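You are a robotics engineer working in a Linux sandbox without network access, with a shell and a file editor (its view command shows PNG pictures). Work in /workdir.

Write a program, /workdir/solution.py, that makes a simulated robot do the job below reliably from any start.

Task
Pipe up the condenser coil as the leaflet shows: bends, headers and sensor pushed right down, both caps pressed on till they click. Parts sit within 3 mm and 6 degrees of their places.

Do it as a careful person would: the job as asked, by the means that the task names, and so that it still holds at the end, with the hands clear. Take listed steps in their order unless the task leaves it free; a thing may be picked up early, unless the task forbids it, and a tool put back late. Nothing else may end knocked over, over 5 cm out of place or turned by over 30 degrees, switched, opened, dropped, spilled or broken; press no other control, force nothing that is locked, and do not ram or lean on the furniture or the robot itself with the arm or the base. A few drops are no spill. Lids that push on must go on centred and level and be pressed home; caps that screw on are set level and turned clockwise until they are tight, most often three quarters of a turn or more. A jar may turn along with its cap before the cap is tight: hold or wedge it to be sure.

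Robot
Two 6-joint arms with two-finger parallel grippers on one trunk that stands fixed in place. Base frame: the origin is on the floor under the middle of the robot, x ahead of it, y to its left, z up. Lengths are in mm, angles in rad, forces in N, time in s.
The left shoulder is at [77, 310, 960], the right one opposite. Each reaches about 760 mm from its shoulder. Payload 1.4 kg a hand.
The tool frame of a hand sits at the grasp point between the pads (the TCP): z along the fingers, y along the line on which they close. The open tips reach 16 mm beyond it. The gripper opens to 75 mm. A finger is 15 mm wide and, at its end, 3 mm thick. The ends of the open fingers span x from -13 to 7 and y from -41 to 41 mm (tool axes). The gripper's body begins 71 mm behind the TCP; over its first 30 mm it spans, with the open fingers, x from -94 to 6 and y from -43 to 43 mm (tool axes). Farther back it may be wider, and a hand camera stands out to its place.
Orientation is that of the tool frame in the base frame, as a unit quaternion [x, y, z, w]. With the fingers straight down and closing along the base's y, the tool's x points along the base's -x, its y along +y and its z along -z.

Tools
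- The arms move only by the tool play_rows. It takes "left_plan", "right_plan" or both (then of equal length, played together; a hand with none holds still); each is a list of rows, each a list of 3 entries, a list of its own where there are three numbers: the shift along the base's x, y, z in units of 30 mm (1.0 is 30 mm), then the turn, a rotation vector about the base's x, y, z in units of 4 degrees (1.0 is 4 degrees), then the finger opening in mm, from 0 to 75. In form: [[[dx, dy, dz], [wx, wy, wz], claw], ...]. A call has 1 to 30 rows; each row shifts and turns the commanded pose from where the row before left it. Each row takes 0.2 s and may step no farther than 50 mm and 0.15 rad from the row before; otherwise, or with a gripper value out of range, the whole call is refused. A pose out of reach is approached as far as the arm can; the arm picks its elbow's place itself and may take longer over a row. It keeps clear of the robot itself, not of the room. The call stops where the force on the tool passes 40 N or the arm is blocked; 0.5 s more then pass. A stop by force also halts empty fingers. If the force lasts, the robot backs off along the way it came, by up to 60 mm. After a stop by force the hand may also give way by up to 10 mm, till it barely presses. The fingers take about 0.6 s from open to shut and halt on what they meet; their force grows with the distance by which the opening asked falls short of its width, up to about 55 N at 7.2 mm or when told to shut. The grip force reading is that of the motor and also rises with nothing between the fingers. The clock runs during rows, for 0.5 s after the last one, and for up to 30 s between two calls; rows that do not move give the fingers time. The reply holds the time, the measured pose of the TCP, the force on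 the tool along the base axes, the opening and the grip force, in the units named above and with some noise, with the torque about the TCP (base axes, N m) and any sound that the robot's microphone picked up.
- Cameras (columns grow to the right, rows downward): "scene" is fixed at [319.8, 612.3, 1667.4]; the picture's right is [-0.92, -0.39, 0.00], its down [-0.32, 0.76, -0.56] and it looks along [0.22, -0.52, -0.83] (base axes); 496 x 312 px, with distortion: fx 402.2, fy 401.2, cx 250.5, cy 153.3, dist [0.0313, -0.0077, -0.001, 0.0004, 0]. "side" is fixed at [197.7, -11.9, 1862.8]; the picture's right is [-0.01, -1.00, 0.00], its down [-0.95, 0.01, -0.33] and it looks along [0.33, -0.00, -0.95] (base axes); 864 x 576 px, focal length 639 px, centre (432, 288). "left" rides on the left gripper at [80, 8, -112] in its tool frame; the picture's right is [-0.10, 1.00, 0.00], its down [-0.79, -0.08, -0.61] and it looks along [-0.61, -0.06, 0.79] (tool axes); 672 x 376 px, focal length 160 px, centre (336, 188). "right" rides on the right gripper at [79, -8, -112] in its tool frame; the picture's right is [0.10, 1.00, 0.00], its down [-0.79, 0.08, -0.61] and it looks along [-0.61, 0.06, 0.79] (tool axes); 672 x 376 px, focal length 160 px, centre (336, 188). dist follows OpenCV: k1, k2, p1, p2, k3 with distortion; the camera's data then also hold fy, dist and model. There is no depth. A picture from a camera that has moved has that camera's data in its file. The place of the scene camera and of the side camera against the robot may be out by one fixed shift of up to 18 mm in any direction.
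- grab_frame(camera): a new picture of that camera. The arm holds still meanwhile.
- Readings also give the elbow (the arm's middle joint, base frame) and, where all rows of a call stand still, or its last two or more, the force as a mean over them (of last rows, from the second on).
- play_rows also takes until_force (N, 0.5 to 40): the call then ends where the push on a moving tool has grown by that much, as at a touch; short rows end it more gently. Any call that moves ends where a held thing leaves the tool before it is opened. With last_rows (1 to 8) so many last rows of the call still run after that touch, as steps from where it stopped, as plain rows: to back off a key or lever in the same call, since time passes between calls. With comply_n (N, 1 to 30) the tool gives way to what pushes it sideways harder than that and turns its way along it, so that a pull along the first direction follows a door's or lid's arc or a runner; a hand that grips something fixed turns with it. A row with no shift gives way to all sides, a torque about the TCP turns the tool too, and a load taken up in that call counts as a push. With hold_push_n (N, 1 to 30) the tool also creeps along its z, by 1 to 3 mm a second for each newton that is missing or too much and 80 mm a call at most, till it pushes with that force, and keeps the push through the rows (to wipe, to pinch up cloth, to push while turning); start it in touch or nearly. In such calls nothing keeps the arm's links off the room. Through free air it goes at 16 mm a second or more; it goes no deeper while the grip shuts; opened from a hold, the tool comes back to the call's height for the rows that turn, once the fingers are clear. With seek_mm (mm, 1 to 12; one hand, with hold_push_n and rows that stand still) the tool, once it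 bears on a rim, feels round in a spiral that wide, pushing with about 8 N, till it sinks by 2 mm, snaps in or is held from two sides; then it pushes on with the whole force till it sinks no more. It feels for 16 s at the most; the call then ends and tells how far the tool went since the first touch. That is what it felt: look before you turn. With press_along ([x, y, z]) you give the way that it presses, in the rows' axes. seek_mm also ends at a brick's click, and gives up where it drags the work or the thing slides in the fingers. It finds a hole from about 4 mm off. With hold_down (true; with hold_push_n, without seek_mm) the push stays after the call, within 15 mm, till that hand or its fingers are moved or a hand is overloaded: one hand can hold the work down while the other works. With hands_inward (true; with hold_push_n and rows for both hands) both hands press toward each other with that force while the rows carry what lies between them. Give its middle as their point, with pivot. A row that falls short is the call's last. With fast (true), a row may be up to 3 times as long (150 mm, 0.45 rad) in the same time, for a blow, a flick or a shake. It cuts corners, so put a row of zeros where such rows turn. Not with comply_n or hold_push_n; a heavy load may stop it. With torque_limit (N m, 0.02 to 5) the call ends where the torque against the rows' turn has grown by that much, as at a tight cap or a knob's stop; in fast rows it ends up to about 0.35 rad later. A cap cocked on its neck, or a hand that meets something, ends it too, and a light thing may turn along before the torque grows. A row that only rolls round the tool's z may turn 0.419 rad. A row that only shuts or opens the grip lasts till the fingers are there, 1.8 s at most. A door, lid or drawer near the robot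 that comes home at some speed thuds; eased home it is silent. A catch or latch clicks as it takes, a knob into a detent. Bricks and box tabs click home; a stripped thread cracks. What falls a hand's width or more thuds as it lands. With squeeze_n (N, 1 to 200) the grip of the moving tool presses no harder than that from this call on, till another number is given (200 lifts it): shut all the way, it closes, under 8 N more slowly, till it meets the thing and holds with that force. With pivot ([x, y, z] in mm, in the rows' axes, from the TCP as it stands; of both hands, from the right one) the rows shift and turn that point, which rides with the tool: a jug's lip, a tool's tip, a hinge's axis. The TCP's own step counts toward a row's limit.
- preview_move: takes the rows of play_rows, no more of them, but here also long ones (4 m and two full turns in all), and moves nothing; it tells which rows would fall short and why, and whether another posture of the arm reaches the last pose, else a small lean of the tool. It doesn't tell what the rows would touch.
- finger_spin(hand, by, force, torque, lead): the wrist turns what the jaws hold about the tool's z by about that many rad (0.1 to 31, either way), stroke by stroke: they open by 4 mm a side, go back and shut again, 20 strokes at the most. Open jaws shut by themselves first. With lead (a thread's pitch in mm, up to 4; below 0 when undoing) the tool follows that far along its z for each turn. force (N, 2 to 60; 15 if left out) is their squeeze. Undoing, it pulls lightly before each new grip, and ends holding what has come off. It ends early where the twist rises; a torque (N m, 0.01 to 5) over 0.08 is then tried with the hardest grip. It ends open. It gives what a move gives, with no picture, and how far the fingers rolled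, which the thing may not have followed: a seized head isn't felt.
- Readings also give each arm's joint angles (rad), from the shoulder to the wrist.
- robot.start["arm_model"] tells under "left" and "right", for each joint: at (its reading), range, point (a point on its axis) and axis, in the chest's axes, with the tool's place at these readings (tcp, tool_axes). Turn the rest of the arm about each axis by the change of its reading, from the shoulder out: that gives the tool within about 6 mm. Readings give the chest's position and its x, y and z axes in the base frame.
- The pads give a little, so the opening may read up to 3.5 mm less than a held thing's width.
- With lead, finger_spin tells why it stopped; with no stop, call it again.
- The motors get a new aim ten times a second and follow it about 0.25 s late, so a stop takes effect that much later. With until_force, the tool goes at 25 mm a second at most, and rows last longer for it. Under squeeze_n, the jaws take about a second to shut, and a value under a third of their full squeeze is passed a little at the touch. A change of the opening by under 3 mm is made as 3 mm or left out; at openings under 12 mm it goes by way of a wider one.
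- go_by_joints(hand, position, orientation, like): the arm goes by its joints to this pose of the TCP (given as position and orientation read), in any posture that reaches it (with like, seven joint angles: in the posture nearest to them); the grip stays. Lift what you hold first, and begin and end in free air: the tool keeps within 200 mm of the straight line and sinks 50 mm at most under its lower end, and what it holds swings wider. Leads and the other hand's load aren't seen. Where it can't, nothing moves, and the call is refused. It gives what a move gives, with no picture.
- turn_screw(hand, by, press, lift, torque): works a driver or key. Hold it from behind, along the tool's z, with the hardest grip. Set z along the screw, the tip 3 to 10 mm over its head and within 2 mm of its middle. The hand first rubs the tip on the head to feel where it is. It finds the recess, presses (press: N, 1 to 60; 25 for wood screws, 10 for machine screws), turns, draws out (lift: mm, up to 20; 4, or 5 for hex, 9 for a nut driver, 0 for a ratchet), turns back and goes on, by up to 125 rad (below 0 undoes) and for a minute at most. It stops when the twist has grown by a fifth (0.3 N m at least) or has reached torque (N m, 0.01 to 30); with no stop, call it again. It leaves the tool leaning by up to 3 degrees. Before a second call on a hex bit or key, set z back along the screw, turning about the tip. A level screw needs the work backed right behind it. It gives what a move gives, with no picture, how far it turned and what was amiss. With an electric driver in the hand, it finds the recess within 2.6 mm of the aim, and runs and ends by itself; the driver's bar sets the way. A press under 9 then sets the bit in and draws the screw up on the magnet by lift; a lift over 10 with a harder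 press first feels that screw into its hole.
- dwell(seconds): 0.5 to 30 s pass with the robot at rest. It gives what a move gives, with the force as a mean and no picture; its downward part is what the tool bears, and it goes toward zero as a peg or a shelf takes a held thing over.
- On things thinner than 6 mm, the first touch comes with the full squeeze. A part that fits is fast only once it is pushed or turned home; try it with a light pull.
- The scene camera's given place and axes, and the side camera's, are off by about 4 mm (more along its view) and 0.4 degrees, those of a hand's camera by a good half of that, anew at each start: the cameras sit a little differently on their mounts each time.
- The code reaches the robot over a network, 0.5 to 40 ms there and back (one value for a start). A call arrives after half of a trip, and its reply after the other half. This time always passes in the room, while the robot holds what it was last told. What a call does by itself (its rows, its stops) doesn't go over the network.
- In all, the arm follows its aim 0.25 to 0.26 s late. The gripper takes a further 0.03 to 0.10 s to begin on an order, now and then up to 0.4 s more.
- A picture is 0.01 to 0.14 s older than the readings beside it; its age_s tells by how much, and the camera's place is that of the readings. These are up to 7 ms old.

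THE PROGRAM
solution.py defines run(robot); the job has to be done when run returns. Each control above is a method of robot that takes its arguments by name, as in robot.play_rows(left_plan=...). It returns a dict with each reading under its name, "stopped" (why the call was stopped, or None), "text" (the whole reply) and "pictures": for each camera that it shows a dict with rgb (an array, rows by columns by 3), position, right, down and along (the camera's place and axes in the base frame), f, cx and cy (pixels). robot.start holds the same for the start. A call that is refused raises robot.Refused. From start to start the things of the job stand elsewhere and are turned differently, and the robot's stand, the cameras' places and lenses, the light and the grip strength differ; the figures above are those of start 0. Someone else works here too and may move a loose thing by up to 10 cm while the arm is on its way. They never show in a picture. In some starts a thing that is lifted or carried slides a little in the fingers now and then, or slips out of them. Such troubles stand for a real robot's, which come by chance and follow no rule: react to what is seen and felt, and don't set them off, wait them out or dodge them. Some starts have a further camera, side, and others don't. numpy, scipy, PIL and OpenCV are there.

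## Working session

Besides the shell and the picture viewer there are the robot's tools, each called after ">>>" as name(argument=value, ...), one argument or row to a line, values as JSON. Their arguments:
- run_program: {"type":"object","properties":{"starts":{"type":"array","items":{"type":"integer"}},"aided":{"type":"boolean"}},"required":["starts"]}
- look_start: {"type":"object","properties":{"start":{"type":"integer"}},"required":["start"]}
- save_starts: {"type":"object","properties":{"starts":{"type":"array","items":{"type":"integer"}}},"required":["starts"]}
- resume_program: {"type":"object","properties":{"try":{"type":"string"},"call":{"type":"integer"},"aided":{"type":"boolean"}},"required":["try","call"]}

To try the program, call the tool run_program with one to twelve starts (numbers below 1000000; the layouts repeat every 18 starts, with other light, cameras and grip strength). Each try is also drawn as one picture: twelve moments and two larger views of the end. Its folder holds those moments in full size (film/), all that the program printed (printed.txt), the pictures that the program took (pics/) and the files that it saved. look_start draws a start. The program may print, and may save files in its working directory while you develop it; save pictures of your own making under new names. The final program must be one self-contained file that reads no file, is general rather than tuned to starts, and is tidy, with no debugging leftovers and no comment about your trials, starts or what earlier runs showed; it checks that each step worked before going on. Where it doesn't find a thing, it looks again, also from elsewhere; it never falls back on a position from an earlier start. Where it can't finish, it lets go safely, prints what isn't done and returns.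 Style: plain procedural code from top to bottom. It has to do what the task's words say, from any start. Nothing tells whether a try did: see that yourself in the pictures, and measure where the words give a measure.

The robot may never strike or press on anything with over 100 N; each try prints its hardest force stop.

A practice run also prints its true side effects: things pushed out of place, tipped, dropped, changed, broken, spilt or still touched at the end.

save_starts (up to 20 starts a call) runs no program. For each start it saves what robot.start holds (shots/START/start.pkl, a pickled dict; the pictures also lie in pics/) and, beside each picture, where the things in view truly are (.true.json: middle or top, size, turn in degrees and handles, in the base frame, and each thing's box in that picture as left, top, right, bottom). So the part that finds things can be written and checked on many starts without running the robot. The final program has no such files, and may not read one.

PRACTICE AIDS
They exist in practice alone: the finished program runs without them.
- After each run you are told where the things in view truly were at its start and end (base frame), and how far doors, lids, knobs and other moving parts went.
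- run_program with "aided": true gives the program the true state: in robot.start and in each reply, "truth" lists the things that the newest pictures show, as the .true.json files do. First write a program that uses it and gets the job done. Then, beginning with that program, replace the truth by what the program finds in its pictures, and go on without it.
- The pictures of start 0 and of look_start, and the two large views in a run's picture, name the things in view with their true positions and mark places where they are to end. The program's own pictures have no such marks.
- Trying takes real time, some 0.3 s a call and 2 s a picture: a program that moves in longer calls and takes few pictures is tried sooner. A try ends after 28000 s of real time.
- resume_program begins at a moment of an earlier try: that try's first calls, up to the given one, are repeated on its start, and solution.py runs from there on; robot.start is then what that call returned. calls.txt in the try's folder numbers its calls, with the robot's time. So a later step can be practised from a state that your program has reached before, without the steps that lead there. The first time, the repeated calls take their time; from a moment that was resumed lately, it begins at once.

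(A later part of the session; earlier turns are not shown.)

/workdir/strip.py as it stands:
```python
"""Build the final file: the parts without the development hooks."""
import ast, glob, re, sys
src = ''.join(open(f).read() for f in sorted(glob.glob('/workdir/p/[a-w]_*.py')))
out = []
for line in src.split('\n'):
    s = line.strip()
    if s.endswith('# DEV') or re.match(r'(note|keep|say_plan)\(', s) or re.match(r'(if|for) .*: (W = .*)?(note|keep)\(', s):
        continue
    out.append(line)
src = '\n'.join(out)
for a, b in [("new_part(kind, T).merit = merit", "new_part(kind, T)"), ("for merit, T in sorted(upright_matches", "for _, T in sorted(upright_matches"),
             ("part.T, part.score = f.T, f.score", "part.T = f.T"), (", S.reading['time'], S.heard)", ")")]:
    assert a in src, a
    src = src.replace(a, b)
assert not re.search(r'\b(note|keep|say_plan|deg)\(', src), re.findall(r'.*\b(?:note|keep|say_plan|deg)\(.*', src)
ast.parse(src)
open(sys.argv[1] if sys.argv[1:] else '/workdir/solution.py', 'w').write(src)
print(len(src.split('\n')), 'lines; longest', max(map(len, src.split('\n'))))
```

>>> run_program(
  starts=[200,201,202,203,204,205,206,207,208,209,210,211],
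  aided=true,
)

```text
start 200: the program ran to its end; ended at 950 s after 326 calls; force stops 0; side effects: none; picture: runs/059_start200/film.png
truly, at the start (base frame, mm): copper coil bend middle [467.0, 172.0, 766.0], turned 3.0 degrees; copper coil bend middle [469.0, 130.0, 766.0], turned 3.0 degrees; copper coil bend middle [471.0, 88.0, 766.0], turned 3.0 degrees; copper coil bend middle [473.0, 46.0, 766.0], turned 3.0 degrees; copper coil bend middle [475.0, 4.0, 766.0], turned 3.0 degrees; copper coil bend middle [477.0, -38.0, 766.0], turned 3.0 degrees; copper coil bend middle [479.0, -80.0, 766.0], turned 3.0 degrees; copper coil bend middle [482.0, -122.0, 766.0], turned 3.0 degrees; copper coil bend middle [484.0, -164.0, 766.0], turned 3.0 degrees; copper coil bend middle [486.0, -206.0, 766.0], turned 3.0 degrees; inlet header middle [666.0, 281.0, 793.0], turned 3.0 degrees; outlet header middle [682.0, -258.0, 793.0], turned 0.0 degrees; yellow coil sensor middle [540.0, -254.0, 767.0], turned -176.0 degrees; red header cap middle [705.0, 344.0, 749.0], turned -115.0 degrees; blue header cap middle [666.0, -418.0, 749.0], turned 157.0 degrees
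truly, at the end (base frame, mm): copper coil bend middle [467.0, 172.0, 766.0], turned 3.0 degrees; copper coil bend middle [469.0, 130.0, 766.0], turned 3.0 degrees; copper coil bend middle [471.0, 88.0, 766.0], turned 3.0 degrees; copper coil bend middle [473.0, 46.0, 766.0], turned 3.0 degrees; copper coil bend middle [475.0, 4.0, 766.0], turned 3.0 degrees; copper coil bend middle [477.0, -38.0, 766.0], turned 3.0 degrees; copper coil bend middle [479.0, -80.0, 766.0], turned 3.0 degrees; copper coil bend middle [482.0, -122.0, 766.0], turned 3.0 degrees; copper coil bend middle [484.0, -164.0, 766.0], turned 3.0 degrees; copper coil bend middle [486.0, -206.0, 766.0], turned 3.0 degrees; inlet header middle [688.0, 67.0, 889.0], turned 90.0 degrees; outlet header middle [622.0, -47.0, 889.0], turned -90.0 degrees; yellow coil sensor middle [540.0, -254.0, 767.0], turned -176.0 degrees; red header cap middle [705.0, 344.0, 749.0], turned -115.0 degrees; blue header cap middle [666.0, -418.0, 749.0], turned 157.0 degrees; sensor holder block middle [620.0, -345.0, 747.0], turned -90.0 degrees
DROP inlet header travel 11 25 [660. 146. 847.] 110.5 0.0
inlet header: the part is not in the hand 118.2 []
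DROP outlet header travel 2 28 [ 661. -267.  817.] 584.0 0.0
outlet header: the part is not in the hand 591.2 []
done 11 950.2

start 201: the program ran to its end; ended at 917 s after 318 calls; force stops 0; side effects: none; picture: runs/059_start201/film.png
truly, at the start (base frame, mm): copper coil bend middle [482.0, 182.0, 761.0], turned 100.0 degrees; copper coil bend middle [482.0, 87.0, 766.0], turned 3.0 degrees; copper coil bend middle [485.0, 46.0, 766.0], turned 3.0 degrees; copper coil bend middle [487.0, 4.0, 766.0], turned 3.0 degrees; copper coil bend middle [490.0, -38.0, 766.0], turned 3.0 degrees; copper coil bend middle [492.0, -80.0, 766.0], turned 3.0 degrees; copper coil bend middle [495.0, -122.0, 766.0], turned 3.0 degrees; copper coil bend middle [497.0, -164.0, 766.0], turned 3.0 degrees; copper coil bend middle [500.0, -206.0, 766.0], turned 3.0 degrees; copper coil bend middle [502.0, -248.0, 766.0], turned 3.0 degrees; inlet header middle [708.0, 255.0, 793.0], turned -20.0 degrees; outlet header middle [683.0, -265.0, 793.0], turned 9.0 degrees; yellow coil sensor middle [486.0, -394.0, 767.0], turned -92.0 degrees; red header cap middle [561.0, 242.0, 749.0], turned -120.0 degrees; blue header cap middle [765.0, -412.0, 749.0], turned -10.0 degrees
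truly, at the end (base frame, mm): copper coil bend middle [482.0, 182.0, 761.0], turned 100.0 degrees; copper coil bend middle [482.0, 87.0, 766.0], turned 3.0 degrees; copper coil bend middle [485.0, 46.0, 766.0], turned 3.0 degrees; copper coil bend middle [487.0, 4.0, 766.0], turned 3.0 degrees; copper coil bend middle [490.0, -38.0, 766.0], turned 3.0 degrees; copper coil bend middle [492.0, -80.0, 766.0], turned 3.0 degrees; copper coil bend middle [495.0, -122.0, 766.0], turned 3.0 degrees; copper coil bend middle [497.0, -164.0, 766.0], turned 3.0 degrees; copper coil bend middle [500.0, -206.0, 766.0], turned 3.0 degrees; copper coil bend middle [502.0, -248.0, 766.0], turned 3.0 degrees; inlet header middle [688.0, 66.0, 889.0], turned -90.0 degrees; outlet header middle [622.0, -47.0, 889.0], turned -90.0 degrees; yellow coil sensor middle [486.0, -394.0, 767.0], turned -92.0 degrees; red header cap middle [561.0, 242.0, 749.0], turned -120.0 degrees; blue header cap middle [735.0, -393.0, 749.0], turned 15.0 degrees; sensor holder block middle [620.0, -345.0, 747.0], turned -90.0 degrees
DROP inlet header glide 10 29 [708. 259. 757.] 107.9 0.0
inlet header: the arm is held up 107.9 []
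DROP outlet header glide 15 29 [ 689. -256.  776.] 388.2 0.0
outlet header: the arm is held up 388.2 []
done 11 917.2

start 202: the program ran to its end; ended at 1477 s after 498 calls; force stops 0; side effects: none; picture: runs/059_start202/film.png
truly, at the start (base frame, mm): copper coil bend middle [501.0, 285.0, 766.0], turned 0.0 degrees; copper coil bend middle [501.0, 243.0, 766.0], turned 0.0 degrees; copper coil bend middle [501.0, 201.0, 766.0], turned 0.0 degrees; copper coil bend middle [501.0, 159.0, 766.0], turned 0.0 degrees; copper coil bend middle [501.0, 117.0, 766.0], turned 0.0 degrees; copper coil bend middle [501.0, 75.0, 766.0], turned 0.0 degrees; copper coil bend middle [501.0, 33.0, 766.0], turned 0.0 degrees; copper coil bend middle [501.0, -9.0, 766.0], turned 0.0 degrees; copper coil bend middle [501.0, -51.0, 766.0], turned 0.0 degrees; copper coil bend middle [503.0, -181.0, 761.0], turned -30.0 degrees; inlet header middle [740.0, 392.0, 793.0], turned 6.0 degrees; outlet header middle [656.0, -160.0, 793.0], turned -8.0 degrees; yellow coil sensor middle [535.0, -276.0, 767.0], turned -15.0 degrees; red header cap middle [428.0, 318.0, 749.0], turned -30.0 degrees; blue header cap middle [757.0, -277.0, 749.0], turned -136.0 degrees
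truly, at the end (base frame, mm): copper coil bend middle [501.0, 285.0, 766.0], turned 0.0 degrees; copper coil bend middle [501.0, 243.0, 766.0], turned 0.0 degrees; copper coil bend middle [501.0, 201.0, 766.0], turned 0.0 degrees; copper coil bend middle [501.0, 159.0, 766.0], turned 0.0 degrees; copper coil bend middle [501.0, 117.0, 766.0], turned 0.0 degrees; copper coil bend middle [501.0, 75.0, 766.0], turned 0.0 degrees; copper coil bend middle [501.0, 33.0, 766.0], turned 0.0 degrees; copper coil bend middle [501.0, -9.0, 766.0], turned 0.0 degrees; copper coil bend middle [501.0, -51.0, 766.0], turned 0.0 degrees; copper coil bend middle [503.0, -181.0, 761.0], turned -30.0 degrees; inlet header middle [688.0, 167.0, 889.0], turned 90.0 degrees; outlet header middle [622.0, 53.0, 889.0], turned -90.0 degrees; yellow coil sensor middle [535.0, -276.0, 767.0], turned -15.0 degrees; red header cap middle [428.0, 318.0, 749.0], turned -30.0 degrees; blue header cap middle [727.0, -235.0, 749.0], turned -101.0 degrees; sensor holder block middle [620.0, -245.0, 747.0], turned -90.0 degrees
DROP inlet header travel 12 35 [684. 328. 958.] 147.1 0.0
inlet header: the part is not in the hand 156.8 ['heard: thud, thud']
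inlet header: the part is not where it was 421.4 []
DROP outlet header travel 3 24 [ 688. -287.  808.] 751.7 0.0
outlet header: the part is not in the hand 758.0 []
done 11 1477.0

start 203: the program ran to its end; ended at 642 s after 230 calls; force stops 0; side effects: none; picture: runs/059_start203/film.png
truly, at the start (base frame, mm): copper coil bend middle [471.0, 221.0, 766.0], turned 2.0 degrees; copper coil bend middle [473.0, 179.0, 766.0], turned 2.0 degrees; copper coil bend middle [475.0, 137.0, 766.0], turned 2.0 degrees; copper coil bend middle [476.0, 95.0, 766.0], turned 2.0 degrees; copper coil bend middle [478.0, 54.0, 766.0], turned 2.0 degrees; copper coil bend middle [480.0, 12.0, 766.0], turned 2.0 degrees; copper coil bend middle [482.0, -30.0, 766.0], turned 2.0 degrees; copper coil bend middle [484.0, -72.0, 766.0], turned 2.0 degrees; copper coil bend middle [485.0, -114.0, 766.0], turned 2.0 degrees; copper coil bend middle [487.0, -156.0, 766.0], turned 2.0 degrees; inlet header middle [611.0, 305.0, 793.0], turned 12.0 degrees; outlet header middle [614.0, -259.0, 793.0], turned 2.0 degrees; yellow coil sensor middle [456.0, -242.0, 767.0], turned 98.0 degrees; red header cap middle [782.0, 357.0, 749.0], turned 95.0 degrees; blue header cap middle [770.0, -311.0, 749.0], turned -45.0 degrees
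truly, at the end (base frame, mm): copper coil bend middle [471.0, 221.0, 766.0], turned 2.0 degrees; copper coil bend middle [473.0, 179.0, 766.0], turned 2.0 degrees; copper coil bend middle [475.0, 137.0, 766.0], turned 2.0 degrees; copper coil bend middle [476.0, 95.0, 766.0], turned 2.0 degrees; copper coil bend middle [478.0, 54.0, 766.0], turned 2.0 degrees; copper coil bend middle [480.0, 12.0, 766.0], turned 2.0 degrees; copper coil bend middle [482.0, -30.0, 766.0], turned 2.0 degrees; copper coil bend middle [484.0, -72.0, 766.0], turned 2.0 degrees; copper coil bend middle [485.0, -114.0, 766.0], turned 2.0 degrees; copper coil bend middle [487.0, -156.0, 766.0], turned 2.0 degrees; inlet header middle [688.0, 67.0, 889.0], turned -90.0 degrees; outlet header middle [622.0, -48.0, 889.0], turned 90.0 degrees; yellow coil sensor middle [456.0, -242.0, 767.0], turned 98.0 degrees; red header cap middle [740.0, 364.0, 749.0], turned 102.0 degrees; blue header cap middle [731.0, -311.0, 749.0], turned -51.0 degrees; header holder block middle [607.0, -260.0, 747.0], turned -88.0 degrees
DROP inlet header glide 6 29 [609. 274. 755.] 107.3 14.7
inlet header: the arm is held up 107.3 []
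DROP outlet header glide 16 29 [ 605. -293.  776.] 410.0 0.0
outlet header: the arm is held up 410.0 []
done 11 641.6

start 204: the program ran to its end; ended at 722 s after 253 calls; force stops 0; side effects: none; picture: runs/059_start204/film.png
truly, at the start (base frame, mm): copper coil bend middle [485.0, 240.0, 766.0], turned 1.0 degrees; copper coil bend middle [486.0, 198.0, 766.0], turned 1.0 degrees; copper coil bend middle [487.0, 156.0, 766.0], turned 1.0 degrees; copper coil bend middle [488.0, 114.0, 766.0], turned 1.0 degrees; copper coil bend middle [489.0, 72.0, 766.0], turned 1.0 degrees; copper coil bend middle [490.0, 30.0, 766.0], turned 1.0 degrees; copper coil bend middle [491.0, -12.0, 766.0], turned 1.0 degrees; copper coil bend middle [492.0, -54.0, 766.0], turned 1.0 degrees; copper coil bend middle [493.0, -96.0, 766.0], turned 1.0 degrees; copper coil bend middle [397.0, -116.0, 761.0], turned 67.0 degrees; inlet header middle [752.0, 279.0, 793.0], turned -6.0 degrees; outlet header middle [665.0, -255.0, 793.0], turned -1.0 degrees; yellow coil sensor middle [475.0, -292.0, 767.0], turned -11.0 degrees; red header cap middle [754.0, 376.0, 749.0], turned 63.0 degrees; blue header cap middle [671.0, -309.0, 749.0], turned -77.0 degrees; bend holder block middle [489.0, 51.0, 747.0], turned -89.0 degrees
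truly, at the end (base frame, mm): copper coil bend middle [485.0, 240.0, 766.0], turned 1.0 degrees; copper coil bend middle [486.0, 198.0, 766.0], turned 1.0 degrees; copper coil bend middle [487.0, 156.0, 766.0], turned 1.0 degrees; copper coil bend middle [488.0, 114.0, 766.0], turned 1.0 degrees; copper coil bend middle [489.0, 72.0, 766.0], turned 1.0 degrees; copper coil bend middle [490.0, 30.0, 766.0], turned 1.0 degrees; copper coil bend middle [491.0, -12.0, 766.0], turned 1.0 degrees; copper coil bend middle [492.0, -54.0, 766.0], turned 1.0 degrees; copper coil bend middle [493.0, -96.0, 766.0], turned 1.0 degrees; copper coil bend middle [397.0, -116.0, 761.0], turned 67.0 degrees; inlet header middle [688.0, 67.0, 889.0], turned 90.0 degrees; outlet header middle [622.0, -48.0, 889.0], turned 90.0 degrees; yellow coil sensor middle [475.0, -292.0, 767.0], turned -11.0 degrees; red header cap middle [754.0, 376.0, 749.0], turned 63.0 degrees; blue header cap middle [671.0, -309.0, 749.0], turned -77.0 degrees; sensor holder block middle [620.0, -345.0, 747.0], turned -90.0 degrees
DROP inlet header travel 4 29 [724. 284. 887.] 131.0 0.0
inlet header: the part is not in the hand 138.7 ['heard: thud']
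DROP outlet header glide 18 29 [ 648. -253.  773.] 506.4 0.0
outlet header: the arm is held up 506.4 []
done 11 722.5

start 205: the program ran to its end; ended at 1147 s after 410 calls; force stops 0; side effects: none; picture: runs/059_start205/film.png
truly, at the start (base frame, mm): copper coil bend middle [483.0, 156.0, 766.0], turned 5.0 degrees; copper coil bend middle [487.0, 114.0, 766.0], turned 5.0 degrees; copper coil bend middle [490.0, 72.0, 766.0], turned 5.0 degrees; copper coil bend middle [494.0, 30.0, 766.0], turned 5.0 degrees; copper coil bend middle [497.0, -12.0, 766.0], turned 5.0 degrees; copper coil bend middle [501.0, -53.0, 766.0], turned 5.0 degrees; copper coil bend middle [504.0, -95.0, 766.0], turned 5.0 degrees; copper coil bend middle [507.0, -137.0, 766.0], turned 5.0 degrees; copper coil bend middle [511.0, -179.0, 766.0], turned 5.0 degrees; copper coil bend middle [514.0, -221.0, 766.0], turned 5.0 degrees; inlet header middle [599.0, 346.0, 793.0], turned 24.0 degrees; outlet header middle [742.0, -208.0, 793.0], turned -4.0 degrees; yellow coil sensor middle [555.0, -335.0, 767.0], turned 177.0 degrees; red header cap middle [780.0, 398.0, 749.0], turned -163.0 degrees; blue header cap middle [741.0, -276.0, 749.0], turned -52.0 degrees; header holder block middle [599.0, 346.0, 747.0], turned -66.0 degrees
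truly, at the end (base frame, mm): copper coil bend middle [483.0, 156.0, 766.0], turned 5.0 degrees; copper coil bend middle [487.0, 114.0, 766.0], turned 5.0 degrees; copper coil bend middle [490.0, 72.0, 766.0], turned 5.0 degrees; copper coil bend middle [494.0, 30.0, 766.0], turned 5.0 degrees; copper coil bend middle [497.0, -12.0, 766.0], turned 5.0 degrees; copper coil bend middle [501.0, -53.0, 766.0], turned 5.0 degrees; copper coil bend middle [504.0, -95.0, 766.0], turned 5.0 degrees; copper coil bend middle [507.0, -137.0, 766.0], turned 5.0 degrees; copper coil bend middle [511.0, -179.0, 766.0], turned 5.0 degrees; copper coil bend middle [514.0, -221.0, 766.0], turned 5.0 degrees; inlet header middle [688.0, 117.0, 889.0], turned 90.0 degrees; outlet header middle [622.0, 3.0, 889.0], turned 90.0 degrees; yellow coil sensor middle [555.0, -335.0, 767.0], turned 177.0 degrees; red header cap middle [695.0, 424.0, 749.0], turned -177.0 degrees; blue header cap middle [1032.0, -378.0, 749.0], turned -44.0 degrees; header holder block middle [595.0, 343.0, 747.0], turned -66.0 degrees
DROP inlet header travel 2 29 [667. 388. 831.] 219.8 0.0
inlet header: the part is not in the hand 227.1 []
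DROP outlet header glide 13 29 [ 743. -214.  771.] 514.2 0.0
outlet header: the arm is held up 514.2 []
outlet header: the arm is held up 841.8 []
done 11 1147.0

start 206: the program ran to its end; ended at 483 s after 174 calls; force stops 0; side effects: none; picture: runs/059_start206/film.png
truly, at the start (base frame, mm): copper coil bend middle [500.0, 173.0, 766.0], turned -4.0 degrees; copper coil bend middle [497.0, 131.0, 766.0], turned -4.0 degrees; copper coil bend middle [494.0, 89.0, 766.0], turned -4.0 degrees; copper coil bend middle [492.0, 47.0, 766.0], turned -4.0 degrees; copper coil bend middle [489.0, 5.0, 766.0], turned -4.0 degrees; copper coil bend middle [486.0, -37.0, 766.0], turned -4.0 degrees; copper coil bend middle [483.0, -79.0, 766.0], turned -4.0 degrees; copper coil bend middle [481.0, -121.0, 766.0], turned -4.0 degrees; copper coil bend middle [478.0, -163.0, 766.0], turned -4.0 degrees; copper coil bend middle [475.0, -204.0, 766.0], turned -4.0 degrees; inlet header middle [774.0, 341.0, 793.0], turned -15.0 degrees; outlet header middle [677.0, -211.0, 793.0], turned -1.0 degrees; yellow coil sensor middle [567.0, -277.0, 767.0], turned 10.0 degrees; red header cap middle [605.0, 312.0, 749.0], turned 125.0 degrees; blue header cap middle [710.0, -333.0, 749.0], turned -111.0 degrees
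truly, at the end (base frame, mm): copper coil bend middle [500.0, 173.0, 766.0], turned -4.0 degrees; copper coil bend middle [497.0, 131.0, 766.0], turned -4.0 degrees; copper coil bend middle [494.0, 89.0, 766.0], turned -4.0 degrees; copper coil bend middle [492.0, 47.0, 766.0], turned -4.0 degrees; copper coil bend middle [489.0, 5.0, 766.0], turned -4.0 degrees; copper coil bend middle [486.0, -37.0, 766.0], turned -4.0 degrees; copper coil bend middle [483.0, -79.0, 766.0], turned -4.0 degrees; copper coil bend middle [481.0, -121.0, 766.0], turned -4.0 degrees; copper coil bend middle [478.0, -163.0, 766.0], turned -4.0 degrees; copper coil bend middle [475.0, -204.0, 766.0], turned -4.0 degrees; inlet header middle [688.0, 117.0, 889.0], turned -90.0 degrees; outlet header middle [622.0, 2.0, 889.0], turned 90.0 degrees; yellow coil sensor middle [567.0, -277.0, 767.0], turned 10.0 degrees; red header cap middle [605.0, 312.0, 749.0], turned 125.0 degrees; blue header cap middle [710.0, -333.0, 749.0], turned -111.0 degrees; sensor holder block middle [620.0, -295.0, 747.0], turned -90.0 degrees
DROP inlet header glide 14 29 [752. 351. 770.] 106.0 0.0
inlet header: the arm is held up 106.0 []
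DROP outlet header glide 10 29 [ 666. -210.  764.] 296.1 11.5
outlet header: the arm is held up 296.1 []
done 11 483.0

start 207: the program ran to its end; ended at 530 s after 192 calls; force stops 0; side effects: none; picture: runs/059_start207/film.png
truly, at the start (base frame, mm): copper coil bend middle [477.0, 308.0, 761.0], turned 167.0 degrees; copper coil bend middle [483.0, 233.0, 766.0], turned -2.0 degrees; copper coil bend middle [482.0, 191.0, 766.0], turned -2.0 degrees; copper coil bend middle [480.0, 149.0, 766.0], turned -2.0 degrees; copper coil bend middle [479.0, 107.0, 766.0], turned -2.0 degrees; copper coil bend middle [477.0, 65.0, 766.0], turned -2.0 degrees; copper coil bend middle [476.0, 23.0, 766.0], turned -2.0 degrees; copper coil bend middle [474.0, -19.0, 766.0], turned -2.0 degrees; copper coil bend middle [473.0, -61.0, 766.0], turned -2.0 degrees; copper coil bend middle [471.0, -103.0, 766.0], turned -2.0 degrees; inlet header middle [626.0, 411.0, 793.0], turned 8.0 degrees; outlet header middle [679.0, -152.0, 793.0], turned 1.0 degrees; yellow coil sensor middle [562.0, -215.0, 767.0], turned 166.0 degrees; red header cap middle [704.0, 501.0, 749.0], turned 134.0 degrees; blue header cap middle [490.0, -324.0, 749.0], turned -6.0 degrees
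truly, at the end (base frame, mm): copper coil bend middle [477.0, 308.0, 761.0], turned 167.0 degrees; copper coil bend middle [483.0, 233.0, 766.0], turned -2.0 degrees; copper coil bend middle [482.0, 191.0, 766.0], turned -2.0 degrees; copper coil bend middle [480.0, 149.0, 766.0], turned -2.0 degrees; copper coil bend middle [479.0, 107.0, 766.0], turned -2.0 degrees; copper coil bend middle [477.0, 65.0, 766.0], turned -2.0 degrees; copper coil bend middle [476.0, 23.0, 766.0], turned -2.0 degrees; copper coil bend middle [474.0, -19.0, 766.0], turned -2.0 degrees; copper coil bend middle [473.0, -61.0, 766.0], turned -2.0 degrees; copper coil bend middle [471.0, -103.0, 766.0], turned -2.0 degrees; inlet header middle [688.0, 167.0, 889.0], turned -90.0 degrees; outlet header middle [622.0, 52.0, 889.0], turned 90.0 degrees; yellow coil sensor middle [562.0, -215.0, 767.0], turned 166.0 degrees; red header cap middle [704.0, 501.0, 749.0], turned 134.0 degrees; blue header cap middle [490.0, -324.0, 749.0], turned -6.0 degrees; header holder block middle [616.0, 404.0, 747.0], turned -84.0 degrees
DROP inlet header glide 18 29 [630. 392. 779.] 100.8 0.0
inlet header: the arm is held up 100.8 []
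DROP outlet header glide 9 29 [ 679. -165.  760.] 330.1 11.8
outlet header: the arm is held up 330.1 []
done 11 529.5

start 208: the program ran to its end; ended at 945 s after 331 calls; force stops 0; side effects: none; picture: runs/059_start208/film.png
truly, at the start (base frame, mm): copper coil bend middle [506.0, 180.0, 766.0], turned 3.0 degrees; copper coil bend middle [508.0, 138.0, 766.0], turned 3.0 degrees; copper coil bend middle [510.0, 96.0, 766.0], turned 3.0 degrees; copper coil bend middle [512.0, 54.0, 766.0], turned 3.0 degrees; copper coil bend middle [515.0, 12.0, 766.0], turned 3.0 degrees; copper coil bend middle [517.0, -30.0, 766.0], turned 3.0 degrees; copper coil bend middle [519.0, -72.0, 766.0], turned 3.0 degrees; copper coil bend middle [521.0, -114.0, 766.0], turned 3.0 degrees; copper coil bend middle [523.0, -156.0, 766.0], turned 3.0 degrees; copper coil bend middle [525.0, -197.0, 766.0], turned 3.0 degrees; inlet header middle [655.0, 273.0, 793.0], turned -7.0 degrees; outlet header middle [718.0, -252.0, 793.0], turned 2.0 degrees; yellow coil sensor middle [458.0, -277.0, 767.0], turned 98.0 degrees; red header cap middle [516.0, 331.0, 749.0], turned 67.0 degrees; blue header cap middle [562.0, -337.0, 749.0], turned 71.0 degrees
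truly, at the end (base frame, mm): copper coil bend middle [506.0, 180.0, 766.0], turned 3.0 degrees; copper coil bend middle [508.0, 138.0, 766.0], turned 3.0 degrees; copper coil bend middle [510.0, 96.0, 766.0], turned 3.0 degrees; copper coil bend middle [512.0, 54.0, 766.0], turned 3.0 degrees; copper coil bend middle [515.0, 12.0, 766.0], turned 3.0 degrees; copper coil bend middle [517.0, -30.0, 766.0], turned 3.0 degrees; copper coil bend middle [519.0, -72.0, 766.0], turned 3.0 degrees; copper coil bend middle [521.0, -114.0, 766.0], turned 3.0 degrees; copper coil bend middle [523.0, -156.0, 766.0], turned 3.0 degrees; copper coil bend middle [525.0, -197.0, 766.0], turned 3.0 degrees; inlet header middle [688.0, 66.0, 889.0], turned 90.0 degrees; outlet header middle [622.0, -47.0, 889.0], turned 90.0 degrees; yellow coil sensor middle [458.0, -277.0, 767.0], turned 98.0 degrees; red header cap middle [516.0, 331.0, 749.0], turned 67.0 degrees; blue header cap middle [562.0, -337.0, 749.0], turned 71.0 degrees; sensor holder block middle [620.0, -345.0, 747.0], turned -90.0 degrees
DROP inlet header travel 3 24 [648. 260. 809.] 122.8 0.0
inlet header: the part is not in the hand 130.1 []
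DROP outlet header glide 16 29 [ 706. -257.  778.] 565.7 0.0
outlet header: the arm is held up 565.7 []
outlet header: a pose is out of reach 747.9 []
done 11 945.1

start 209: the program ran to its end; ended at 671 s after 243 calls; force stops 0; side effects: none; picture: runs/059_start209/film.png
truly, at the start (base frame, mm): copper coil bend middle [509.0, 306.0, 766.0], turned -7.0 degrees; copper coil bend middle [504.0, 265.0, 766.0], turned -7.0 degrees; copper coil bend middle [499.0, 223.0, 766.0], turned -7.0 degrees; copper coil bend middle [493.0, 181.0, 766.0], turned -7.0 degrees; copper coil bend middle [488.0, 140.0, 766.0], turned -7.0 degrees; copper coil bend middle [483.0, 98.0, 766.0], turned -7.0 degrees; copper coil bend middle [477.0, 56.0, 766.0], turned -7.0 degrees; copper coil bend middle [472.0, 15.0, 766.0], turned -7.0 degrees; copper coil bend middle [466.0, -27.0, 766.0], turned -7.0 degrees; copper coil bend middle [461.0, -69.0, 766.0], turned -7.0 degrees; inlet header middle [724.0, 366.0, 793.0], turned -26.0 degrees; outlet header middle [579.0, -152.0, 793.0], turned -4.0 degrees; yellow coil sensor middle [666.0, -325.0, 767.0], turned 164.0 degrees; red header cap middle [542.0, 383.0, 749.0], turned -41.0 degrees; blue header cap middle [718.0, -301.0, 749.0], turned -24.0 degrees; bend holder block middle [485.0, 119.0, 747.0], turned -97.0 degrees
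truly, at the end (base frame, mm): copper coil bend middle [509.0, 306.0, 766.0], turned -7.0 degrees; copper coil bend middle [504.0, 265.0, 766.0], turned -7.0 degrees; copper coil bend middle [499.0, 223.0, 766.0], turned -7.0 degrees; copper coil bend middle [493.0, 181.0, 766.0], turned -7.0 degrees; copper coil bend middle [488.0, 140.0, 766.0], turned -7.0 degrees; copper coil bend middle [483.0, 98.0, 766.0], turned -7.0 degrees; copper coil bend middle [477.0, 56.0, 766.0], turned -7.0 degrees; copper coil bend middle [472.0, 15.0, 766.0], turned -7.0 degrees; copper coil bend middle [466.0, -27.0, 766.0], turned -7.0 degrees; copper coil bend middle [461.0, -69.0, 766.0], turned -7.0 degrees; inlet header middle [689.0, 167.0, 889.0], turned -90.0 degrees; outlet header middle [622.0, 52.0, 889.0], turned 90.0 degrees; yellow coil sensor middle [666.0, -325.0, 767.0], turned 164.0 degrees; red header cap middle [542.0, 383.0, 749.0], turned -41.0 degrees; blue header cap middle [714.0, -288.0, 749.0], turned -17.0 degrees; bend holder block middle [485.0, 119.0, 747.0], turned -97.0 degrees
DROP inlet header glide 18 29 [723. 366. 770.] 103.8 0.0
inlet header: the arm is held up 103.8 []
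DROP outlet header travel 11 29 [ 635. -145.  909.] 344.0 0.0
outlet header: the part is not in the hand 351.7 []
done 11 670.6

start 210: the program ran to its end; ended at 743 s after 282 calls; force stops 0; side effects: none; picture: runs/059_start210/film.png
truly, at the start (base frame, mm): copper coil bend middle [357.0, 200.0, 761.0], turned -110.0 degrees; copper coil bend middle [475.0, 197.0, 766.0], turned 0.0 degrees; copper coil bend middle [475.0, 155.0, 766.0], turned 0.0 degrees; copper coil bend middle [475.0, 113.0, 766.0], turned 0.0 degrees; copper coil bend middle [475.0, 71.0, 766.0], turned 0.0 degrees; copper coil bend middle [475.0, 29.0, 766.0], turned 0.0 degrees; copper coil bend middle [475.0, -13.0, 766.0], turned 0.0 degrees; copper coil bend middle [475.0, -55.0, 766.0], turned 0.0 degrees; copper coil bend middle [475.0, -97.0, 766.0], turned 0.0 degrees; copper coil bend middle [475.0, -248.0, 761.0], turned -28.0 degrees; inlet header middle [644.0, 346.0, 793.0], turned -26.0 degrees; outlet header middle [637.0, -224.0, 793.0], turned -2.0 degrees; yellow coil sensor middle [640.0, -319.0, 767.0], turned 88.0 degrees; red header cap middle [506.0, 346.0, 749.0], turned 167.0 degrees; blue header cap middle [787.0, -323.0, 749.0], turned 49.0 degrees; bend holder block middle [475.0, 50.0, 747.0], turned -90.0 degrees
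truly, at the end (base frame, mm): copper coil bend middle [357.0, 200.0, 761.0], turned -110.0 degrees; copper coil bend middle [475.0, 197.0, 766.0], turned 0.0 degrees; copper coil bend middle [475.0, 155.0, 766.0], turned 0.0 degrees; copper coil bend middle [475.0, 113.0, 766.0], turned 0.0 degrees; copper coil bend middle [475.0, 71.0, 766.0], turned 0.0 degrees; copper coil bend middle [475.0, 29.0, 766.0], turned 0.0 degrees; copper coil bend middle [475.0, -13.0, 766.0], turned 0.0 degrees; copper coil bend middle [475.0, -55.0, 766.0], turned 0.0 degrees; copper coil bend middle [475.0, -97.0, 766.0], turned 0.0 degrees; copper coil bend middle [475.0, -248.0, 761.0], turned -28.0 degrees; inlet header middle [638.0, 117.0, 889.0], turned -90.0 degrees; outlet header middle [572.0, 3.0, 889.0], turned -90.0 degrees; yellow coil sensor middle [640.0, -319.0, 767.0], turned 88.0 degrees; red header cap middle [506.0, 346.0, 749.0], turned 167.0 degrees; blue header cap middle [787.0, -323.0, 749.0], turned 49.0 degrees; sensor holder block middle [570.0, -295.0, 747.0], turned -90.0 degrees
DROP inlet header glide 10 29 [628. 351. 763.] 112.8 0.0
inlet header: the arm is held up 112.8 []
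DROP outlet header glide 13 29 [ 621. -215.  769.] 320.0 0.0
outlet header: the arm is held up 320.0 []
outlet header: the part is not where it was 413.5 []
outlet header: the part is not where it was 495.4 []
done 11 743.4

start 211: the program ran to its end; ended at 645 s after 232 calls; force stops 0; side effects: none; picture: runs/059_start211/film.png
truly, at the start (base frame, mm): copper coil bend middle [493.0, 142.0, 766.0], turned -4.0 degrees; copper coil bend middle [490.0, 100.0, 766.0], turned -4.0 degrees; copper coil bend middle [487.0, 58.0, 766.0], turned -4.0 degrees; copper coil bend middle [483.0, 16.0, 766.0], turned -4.0 degrees; copper coil bend middle [480.0, -26.0, 766.0], turned -4.0 degrees; copper coil bend middle [477.0, -68.0, 766.0], turned -4.0 degrees; copper coil bend middle [473.0, -110.0, 766.0], turned -4.0 degrees; copper coil bend middle [470.0, -151.0, 766.0], turned -4.0 degrees; copper coil bend middle [467.0, -193.0, 766.0], turned -4.0 degrees; copper coil bend middle [565.0, -234.0, 761.0], turned -78.0 degrees; inlet header middle [654.0, 249.0, 793.0], turned -15.0 degrees; outlet header middle [656.0, -303.0, 793.0], turned 0.0 degrees; yellow coil sensor middle [560.0, -363.0, 767.0], turned 70.0 degrees; red header cap middle [577.0, 352.0, 749.0], turned 148.0 degrees; blue header cap middle [725.0, -440.0, 749.0], turned 108.0 degrees; bend holder block middle [478.0, -47.0, 747.0], turned -94.0 degrees
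truly, at the end (base frame, mm): copper coil bend middle [493.0, 142.0, 766.0], turned -4.0 degrees; copper coil bend middle [490.0, 100.0, 766.0], turned -4.0 degrees; copper coil bend middle [487.0, 58.0, 766.0], turned -4.0 degrees; copper coil bend middle [483.0, 16.0, 766.0], turned -4.0 degrees; copper coil bend middle [480.0, -26.0, 766.0], turned -4.0 degrees; copper coil bend middle [477.0, -68.0, 766.0], turned -4.0 degrees; copper coil bend middle [473.0, -109.0, 766.0], turned -4.0 degrees; copper coil bend middle [470.0, -151.0, 766.0], turned -4.0 degrees; copper coil bend middle [467.0, -193.0, 766.0], turned -4.0 degrees; copper coil bend middle [564.0, -195.0, 761.0], turned -70.0 degrees; inlet header middle [688.0, 16.0, 889.0], turned -90.0 degrees; outlet header middle [622.0, -97.0, 889.0], turned -90.0 degrees; yellow coil sensor middle [560.0, -363.0, 767.0], turned 70.0 degrees; red header cap middle [577.0, 352.0, 749.0], turned 148.0 degrees; blue header cap middle [725.0, -440.0, 749.0], turned 108.0 degrees; sensor holder block middle [620.0, -395.0, 747.0], turned -90.0 degrees
DROP inlet header glide 13 29 [661. 252. 770.] 102.6 14.4
inlet header: the arm is held up 102.6 []
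DROP outlet header travel 5 29 [ 632. -294.  885.] 364.5 0.0
outlet header: the part is not in the hand 372.5 ['heard: thud']
done 11 645.0
```

```bash
cd /workdir && cp final_054.py solution.py; for d in runs/059_*; do echo "== $d"; grep -v "^   " $d/notes.txt | cut -c1-170; done
```

```text
== runs/059_start200
PLAN 64s  inlet header left 105 [645. 275. 746.] lean 0 tilt 64 cant 0 15.8 31.8 margin [20. 26.] gap [ 4. 12.] sight 1.0 
DROP inlet header travel 11 25 [660. 146. 847.] 110.5 0.0
inlet header: the part is not in the hand 118.2 []
PLAN 285s VIA inlet header left 15 [651. 163. 755.] lean 86 tilt 40 cant 4 19 35 margin [12. 12.] gap [4. 4.] sight 0.8 
PLAN 385s VIA inlet header left 168 [402. 268. 748.] lean 88 tilt 44 cant 0 15.8 31.8 margin [38. 38.] gap [6. 6.] sight 1.0 
PLAN 460s  inlet header left 116 [400. 271. 740.] lean 0 tilt 64 cant 0 15.8 31.8 margin [ 7. 42.] gap [ 4. 12.] sight 1.0 
PLAN 539s  outlet header right 110 [ 660. -265.  745.] lean 0 tilt 52 cant 0 12.7 28.7 margin [37. 28.] gap [ 6. 12.] sight 1.0 
DROP outlet header travel 2 28 [ 661. -267.  817.] 584.0 0.0
outlet header: the part is not in the hand 591.2 []
PLAN 744s VIA outlet header right 37 [ 649. -300.  762.] lean 89 tilt 32 cant 0 12.7 28.7 margin [19. 19.] gap [6. 6.] sight 1.0 
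PLAN 864s  outlet header right 100 [ 372. -296.  747.] lean 89 tilt -4 cant 0 12.7 28.7 margin [47. 35.] gap [ 6. 12.] sight 1.0 
done 11 950.2
== runs/059_start201
PLAN 64s  inlet header left 97 [716. 259. 746.] lean 0 tilt 68 cant 0 15.8 31.8 margin [39. 16.] gap [ 4. 12.] sight 1.0 
DROP inlet header glide 10 29 [708. 259. 757.] 107.9 0.0
inlet header: the arm is held up 107.9 []
PLAN 254s  inlet header left 37 [716. 257. 747.] lean 17 tilt 53 cant -12 15.8 31.8 margin [14. 10.] gap [ 2. 12.] sight 1.0 
PLAN 355s  outlet header right 163 [ 692. -262.  745.] lean 0 tilt 64 cant 0 12.7 28.7 margin [30. 41.] gap [ 6. 12.] sight 1.0 
DROP outlet header glide 15 29 [ 689. -256.  776.] 388.2 0.0
outlet header: the arm is held up 388.2 []
PLAN 538s VIA outlet header right 50 [ 677. -301.  763.] lean 89 tilt 37 cant 10 15.9 31.9 margin [51. 51.] gap [4. 4.] sight 1.0 
PLAN 675s VIA outlet header right 169 [ 398. -303.  746.] lean 88 tilt 28 cant 0 12.7 28.7 margin [50. 50.] gap [6. 6.] sight 1.0 
PLAN 759s  outlet header right 186 [ 368. -330.  740.] lean 0 tilt 68 cant 0 12.7 28.7 margin [23. 33.] gap [ 6. 12.] sight 1.0 
done 11 917.2
== runs/059_start202
PLAN 65s  inlet header left 72 [737. 384. 745.] lean 0 tilt 76 cant 0 15.8 31.8 margin [5. 7.] gap [4. 8.] sight 1.0 
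DROP inlet header travel 12 35 [684. 328. 958.] 147.1 0.0
inlet header: the part is not in the hand 156.8 ['heard: thud, thud']
PLAN 320s VIA inlet header left 88 [725. 379. 755.] lean 86 tilt 40 cant -3 12.7 28.7 margin [26. 26.] gap [2. 2.] sight 0.8 
PLAN 413s  inlet header left 122 [370. 209. 740.] lean 0 tilt 60 cant 0 15.8 31.8 margin [34. 48.] gap [ 4. 12.] sight 1.0 
inlet header: the part is not where it was 421.4 []
PLAN 561s  inlet header left 86 [360. 218. 747.] lean 87 tilt 4 cant 0 15.8 31.8 margin [56. 22.] gap [ 2. 12.] sight 1.0 
PLAN 662s  outlet header right 156 [ 655. -169.  746.] lean 0 tilt 60 cant 0 12.7 28.7 margin [16. 37.] gap [ 6. 12.] sight 1.0 
DROP outlet header travel 3 24 [ 688. -287.  808.] 751.7 0.0
outlet header: the part is not in the hand 758.0 []
PLAN 912s VIA outlet header right 58 [ 712. -273.  747.] lean 89 tilt 44 cant -1 15.9 31.9 margin [27. 27.] gap [4. 4.] sight 1.0 
PLAN 1047s VIA outlet header right 162 [ 431. -269.  747.] lean 88 tilt 40 cant 0 12.7 28.7 margin [43. 43.] gap [4. 4.] sight 1.0 
PLAN 1132s  outlet header right 114 [ 400. -242.  740.] lean 0 tilt 76 cant 0 12.7 28.7 margin [ 6. 33.] gap [ 2. 12.] sight 1.0 
done 11 1477.0
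== runs/059_start203
PLAN 65s  inlet header left 148 [615. 275. 745.] lean 0 tilt 64 cant 0 15.8 31.8 margin [ 9. 43.] gap [ 4. 12.] sight 1.0 
DROP inlet header glide 6 29 [609. 274. 755.] 107.3 14.7
inlet header: the arm is held up 107.3 []
PLAN 204s  inlet header left 175 [401. 300. 741.] lean 0 tilt 64 cant 0 15.8 31.8 margin [23. 35.] gap [ 4. 12.] sight 1.0 
PLAN 377s  outlet header right 165 [ 616. -289.  745.] lean 0 tilt 60 cant 0 12.7 28.7 margin [28. 38.] gap [ 6. 12.] sight 1.0 
DROP outlet header glide 16 29 [ 605. -293.  776.] 410.0 0.0
outlet header: the arm is held up 410.0 []
PLAN 492s  outlet header right 164 [ 601. -293.  756.] lean 0 tilt 60 cant 0 12.7 28.7 margin [18. 50.] gap [ 6. 12.] sight 1.0 
done 11 641.6
== runs/059_start204
PLAN 65s  inlet header left 73 [742. 284. 746.] lean 0 tilt 64 cant 0 15.8 31.8 margin [32. 13.] gap [ 2. 12.] sight 1.0 
DROP inlet header travel 4 29 [724. 284. 887.] 131.0 0.0
inlet header: the part is not in the hand 138.7 ['heard: thud']
PLAN 291s VIA inlet header left -72 [717. 287. 767.] lean 101 tilt 43 cant -16 19 25 margin [26. 26.] gap [0. 0.] sight 1.0 
PLAN 381s  inlet header left 106 [399. 369. 747.] lean 88 tilt -4 cant 0 15.8 31.8 margin [39. 41.] gap [ 4. 12.] sight 1.0 
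PLAN 469s  outlet header right 110 [ 659. -251.  746.] lean 0 tilt 48 cant 0 12.7 28.7 margin [23. 32.] gap [ 6. 12.] sight 1.0 
DROP outlet header glide 18 29 [ 648. -253.  773.] 506.4 0.0
outlet header: the arm is held up 506.4 []
PLAN 587s  outlet header right 110 [ 656. -234.  744.] lean 0 tilt 52 cant 0 12.7 28.7 margin [35. 30.] gap [ 6. 12.] sight 1.0 
done 11 722.5
== runs/059_start205
PLAN 65s  inlet header left 153 [610. 338. 745.] lean 0 tilt 72 cant 0 15.8 31.8 margin [ 9. 20.] gap [ 4. 12.] sight 1.0 
DROP inlet header travel 2 29 [667. 388. 831.] 219.8 0.0
inlet header: the part is not in the hand 227.1 []
PLAN 374s  inlet header left 69 [661. 392. 746.] lean 72 tilt 17 cant 17 15.8 31.8 margin [13. 31.] gap [ 4. 12.] sight 1.0 
PLAN 476s  outlet header right 46 [ 749. -218.  745.] lean 0 tilt 76 cant 0 12.7 28.7 margin [10.  2.] gap [ 2. 12.] sight 1.0 
DROP outlet header glide 13 29 [ 743. -214.  771.] 514.2 0.0
outlet header: the arm is held up 514.2 []
PLAN 707s VIA outlet header right 54 [ 746. -222.  765.] lean 101 tilt 40 cant 2 15.9 31.9 margin [22. 22.] gap [4. 4.] sight 1.0 
PLAN 807s  outlet header right 98 [ 397. -241.  747.] lean 89 tilt -16 cant 0 12.7 28.7 margin [19. 34.] gap [ 6. 12.] sight 1.0 
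outlet header: the arm is held up 841.8 []
PLAN 1062s  outlet header right 99 [ 390. -241.  747.] lean 89 tilt -16 cant 0 12.7 28.7 margin [22. 34.] gap [ 6. 12.] sight 1.0 
done 11 1147.0
== runs/059_start206
PLAN 64s VIA inlet header left 56 [767. 345. 745.] lean 0 tilt 72 cant 0 15.8 31.8 margin [ 3. 23.] gap [ 2. 12.] sight 1.0 
DROP inlet header glide 14 29 [752. 351. 770.] 106.0 0.0
inlet header: the arm is held up 106.0 []
PLAN 174s  inlet header left 99 [749. 348. 755.] lean 0 tilt 72 cant 0 15.8 31.8 margin [17. 17.] gap [ 4. 12.] sight 1.0 
PLAN 268s  outlet header right 107 [ 671. -208.  745.] lean 0 tilt 56 cant 0 12.7 28.7 margin [27. 41.] gap [ 6. 12.] sight 1.0 
DROP outlet header glide 10 29 [ 666. -210.  764.] 296.1 11.5
outlet header: the arm is held up 296.1 []
PLAN 398s  outlet header right 125 [ 401. -300.  740.] lean 0 tilt 52 cant 0 12.7 28.7 margin [46. 41.] gap [ 6. 12.] sight 1.0 
done 11 483.0
== runs/059_start207
PLAN 64s  inlet header left 113 [633. 398. 745.] lean 0 tilt 52 cant 0 15.8 31.8 margin [22. 32.] gap [ 4. 12.] sight 1.0 
DROP inlet header glide 18 29 [630. 392. 779.] 100.8 0.0
inlet header: the arm is held up 100.8 []
PLAN 179s  inlet header left 114 [629. 378. 743.] lean 0 tilt 52 cant 0 15.8 31.8 margin [22. 31.] gap [ 4. 12.] sight 1.0 
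PLAN 286s  outlet header right 100 [ 684. -166.  745.] lean 0 tilt 60 cant 0 12.7 28.7 margin [21. 34.] gap [ 6. 12.] sight 1.0 
DROP outlet header glide 9 29 [ 679. -165.  760.] 330.1 11.8
outlet header: the arm is held up 330.1 []
PLAN 431s  outlet header right 119 [ 431. -240.  741.] lean 0 tilt 64 cant 0 12.7 28.7 margin [25. 61.] gap [ 6. 12.] sight 1.0 
done 11 529.5
== runs/059_start208
PLAN 64s  inlet header left 106 [646. 270. 744.] lean 0 tilt 60 cant 0 15.8 31.8 margin [25. 31.] gap [ 4. 12.] sight 1.0 
DROP inlet header travel 3 24 [648. 260. 809.] 122.8 0.0
inlet header: the part is not in the hand 130.1 []
PLAN 283s VIA inlet header left 63 [645. 293. 772.] lean 100 tilt 24 cant 1 19 35 margin [46. 46.] gap [4. 4.] sight 1.0 
PLAN 384s VIA inlet header left 166 [397. 301. 747.] lean 87 tilt 28 cant 0 15.8 31.8 margin [51. 51.] gap [4. 4.] sight 1.0 
PLAN 454s  inlet header left 124 [370. 299. 740.] lean 0 tilt 60 cant 0 15.8 31.8 margin [15. 31.] gap [ 4. 12.] sight 1.0 
PLAN 533s  outlet header right 93 [ 711. -255.  745.] lean 0 tilt 56 cant 0 12.7 28.7 margin [37. 30.] gap [ 6. 12.] sight 1.0 
DROP outlet header glide 16 29 [ 706. -257.  778.] 565.7 0.0
outlet header: the arm is held up 565.7 []
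PLAN 647s  outlet header right 83 [ 703. -239.  744.] lean 0 tilt 52 cant 0 12.7 28.7 margin [29. 17.] gap [ 6. 12.] sight 0.9 
outlet header: a pose is out of reach 747.9 []
PLAN 850s  outlet header right 129 [ 368. -239.  741.] lean 0 tilt 52 cant 0 12.7 28.7 margin [33. 47.] gap [ 6. 12.] sight 1.0 
done 11 945.1
== runs/059_start209
PLAN 67s  inlet header left 111 [736. 365. 746.] lean 0 tilt 56 cant 0 15.8 31.8 margin [45. 32.] gap [ 4. 12.] sight 1.0 
DROP inlet header glide 18 29 [723. 366. 770.] 103.8 0.0
inlet header: the arm is held up 103.8 []
PLAN 182s  inlet header left 114 [725. 366. 755.] lean 0 tilt 64 cant 0 15.8 31.8 margin [53. 34.] gap [ 4. 12.] sight 1.0 
PLAN 270s  outlet header right 154 [ 588. -152.  746.] lean 0 tilt 56 cant 0 12.7 28.7 margin [14. 27.] gap [ 6. 12.] sight 1.0 
DROP outlet header travel 11 29 [ 635. -145.  909.] 344.0 0.0
outlet header: the part is not in the hand 351.7 []
PLAN 501s VIA outlet header right 31 [ 650. -181.  756.] lean 88 tilt 28 cant 3 12.7 28.7 margin [47. 47.] gap [6. 6.] sight 1.0 
PLAN 580s  outlet header right 97 [ 425. -236.  747.] lean 89 tilt 4 cant 0 12.7 28.7 margin [53. 23.] gap [ 4. 12.] sight 1.0 
done 11 670.6
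== runs/059_start210
PLAN 62s  inlet header left 113 [638. 350. 746.] lean 0 tilt 44 cant 0 15.8 31.8 margin [49. 31.] gap [ 4. 12.] sight 1.0 
DROP inlet header glide 10 29 [628. 351. 763.] 112.8 0.0
inlet header: the arm is held up 112.8 []
PLAN 190s  inlet header left 114 [622. 333. 745.] lean 0 tilt 52 cant 0 15.8 31.8 margin [54. 42.] gap [ 4. 12.] sight 1.0 
PLAN 284s  outlet header right 153 [ 627. -221.  745.] lean 0 tilt 64 cant 0 12.7 28.7 margin [20. 42.] gap [ 6. 12.] sight 1.0 
DROP outlet header glide 13 29 [ 621. -215.  769.] 320.0 0.0
outlet header: the arm is held up 320.0 []
PLAN 401s  outlet header right 137 [ 624. -200.  748.] lean 2 tilt 70 cant 1 12.7 28.7 margin [30. 27.] gap [ 6. 12.] sight 1.0 
outlet header: the part is not where it was 413.5 []
PLAN 483s  outlet header right 137 [ 624. -200.  748.] lean 2 tilt 70 cant 1 12.7 28.7 margin [30. 27.] gap [ 6. 12.] sight 1.0 
outlet header: the part is not where it was 495.4 []
PLAN 633s  outlet header right 81 [ 624. -218.  752.] lean 18 tilt 41 cant -9 12.7 28.7 margin [23. 25.] gap [ 4. 12.] sight 1.0 
done 11 743.4
== runs/059_start211
PLAN 64s  inlet header left 104 [664. 256. 746.] lean 0 tilt 64 cant 0 15.8 31.8 margin [26. 31.] gap [ 4. 12.] sight 1.0 
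DROP inlet header glide 13 29 [661. 252. 770.] 102.6 14.4
inlet header: the arm is held up 102.6 []
PLAN 203s  inlet header left 117 [427. 238. 740.] lean 0 tilt 64 cant 0 15.8 31.8 margin [28. 31.] gap [ 4. 12.] sight 1.0 
PLAN 299s  outlet header right 114 [ 669. -297.  745.] lean 0 tilt 44 cant 0 12.7 28.7 margin [36. 30.] gap [ 6. 12.] sight 1.0 
DROP outlet header travel 5 29 [ 632. -294.  885.] 364.5 0.0
outlet header: the part is not in the hand 372.5 ['heard: thud']
PLAN 548s  outlet header right 94 [ 570. -333.  764.] lean 101 tilt -12 cant -3 12.7 28.7 margin [28. 22.] gap [ 4. 12.] sight 1.0 
done 11 645.0
```

```bash
cd /workdir && python3 strip.py && python3 -m py_compile solution.py && diff final_054.py solution.py; cp solution.py final_060.py; md5sum solution.py; ls -d runs/* | sed 's/.*start//' | sort -n | uniq | awk '$1>=600' | tr '\n' ' '
```

```text
2018 lines; longest 135
1205a1206,1210
> def header_holds(width, stub):
>     return ([across((0, 0, 83), (0, 0, 1), stub)] + [across((x, 0, 60), (1, 0, 0), width) for x in (-55, -25, 25, 55)]
>             + [across((s * 2 * PITCH, 0, 24), (0, 0, 1), 12.7) for s in (1, -1)])
> 
> 
1226,1227c1231,1232
<     'inlet header': [across((0, 0, 83), (0, 0, 1), 15.8)] + [across((x, 0, 60), (1, 0, 0), 19) for x in (-25, 25)],
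<     'outlet header': [across((0, 0, 83), (0, 0, 1), 12.7)] + [across((x, 0, 60), (1, 0, 0), 15.9) for x in (-25, 25)],
---
>     'inlet header': header_holds(19, 15.8),
>     'outlet header': header_holds(15.9, 12.7),
1246c1251
<             cost = 80 * abs(y @ above) + 0.3 * np.linalg.norm(np.cross(y, spot - middle_of(kind)))
---
>             cost = 80 * abs(y @ above) + 0.3 * np.linalg.norm(np.cross(y, spot - middle_of(kind))) + 25 * (abs(spot[0]) > 68)
1254,1255c1259,1268
< def stances(kind, G):
<     """The ways to leave a part on the table that is gripped from G (in its axes), with a merit for each."""
---
> def by_leg(g):
>     """Whether a grasp is on a header's leg, by which that can be moved but not seated."""
>     return abs(carry(g.T, PAD)[0]) > 68
> 
> 
> def stances(kind, G, points):
>     """The ways to leave a part on the table that is gripped from G (in its axes), with a merit for each: above 0 if upright.
> 
>     A header may be laid down a little rolled, or let go just above the table where these points of the hand would meet it.
>     """
1259,1260c1272,1277
<     ways += [(0, up(TABLE + LYING[kind]) @ frame(turn('x', s * np.pi / 2)) @ at(0, 0, 0, -roll)) for s in (1, -1)]
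<     return [(merit, T) for merit, T in ways if abs((T @ G)[2, 1]) < 0.27 and (T @ G)[2, 2] < (-0.2 if merit else -0.4)]
---
>     for angle in np.radians((90, -90, 72, -72, 108, -108) if kind in CAPS else (90, -90)):
>         T = up(TABLE + LYING[kind]) @ frame(turn('x', angle)) @ at(0, 0, 0, -roll)
>         height = max(TABLE - carry(T @ G, points)[:, 2].min(), -95 * T[2, 2], 0) if kind in CAPS else 0
>         drop = round(height + 52 * T[2, 2])
>         ways += [(-drop, up(height) @ T)] * (drop < 20)
>     return [(merit, T) for merit, T in ways if abs((T @ G)[2, 1]) < 0.27 and (T @ G)[2, 2] < (-0.2 if merit > 0 else -0.4)]
1271,1272c1288,1289
<         for bonus, T in stances(kind, g.T):
<             if carry(T @ g.T, points)[:, 2].min() > TABLE + (3 if bonus else -1):
---
>         for bonus, T in stances(kind, g.T, points):
>             if carry(T @ g.T, points)[:, 2].min() > TABLE + (3 if bonus > 0 else -1):
1281c1298
<     grasps = [g for g, merit in zip(grasps, leaving_merit(kind, grasps)) if merit > 0]
---
>     grasps = [g for g, merit in zip(grasps, leaving_merit(kind, grasps)) if merit > 0 and not by_leg(g)]
1374c1391
<                 option = plan([part], grasps, seats, least, whim)
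---
>                 option = plan([part], [g for g in grasps if not by_leg(g)], seats, least, whim)
1640c1657
<     groups = [(bonus, free_spots(kind, stance)) for bonus, stance in stances(kind, holding(hand, np.eye(4)))]
---
>     groups = [(bonus, free_spots(kind, stance)) for bonus, stance in stances(kind, holding(hand, np.eye(4)), points)]
1643c1660
<         merit = bonus + fitness(hand, up(0 if bonus else 5) @ holding(hand, spots), maps, points) + np.minimum(room[i, j], 80) / 4
---
>         merit = bonus + fitness(hand, up(0 if bonus > 0 else 5) @ holding(hand, spots), maps, points) + np.minimum(room[i, j], 80) / 4
1646c1663
<         options += zip(merit[best] + (0 if bonus else raising_merit(kind, spots[best], maps) - 50), spots[best])
---
>         options += zip(merit[best] + (0 if bonus > 0 else raising_merit(kind, spots[best], maps) - 50), spots[best])
77a3db7fec02dc8b87398cd8d818f664  solution.py
612 613 615 616 617 619 620 624 626 627 
```

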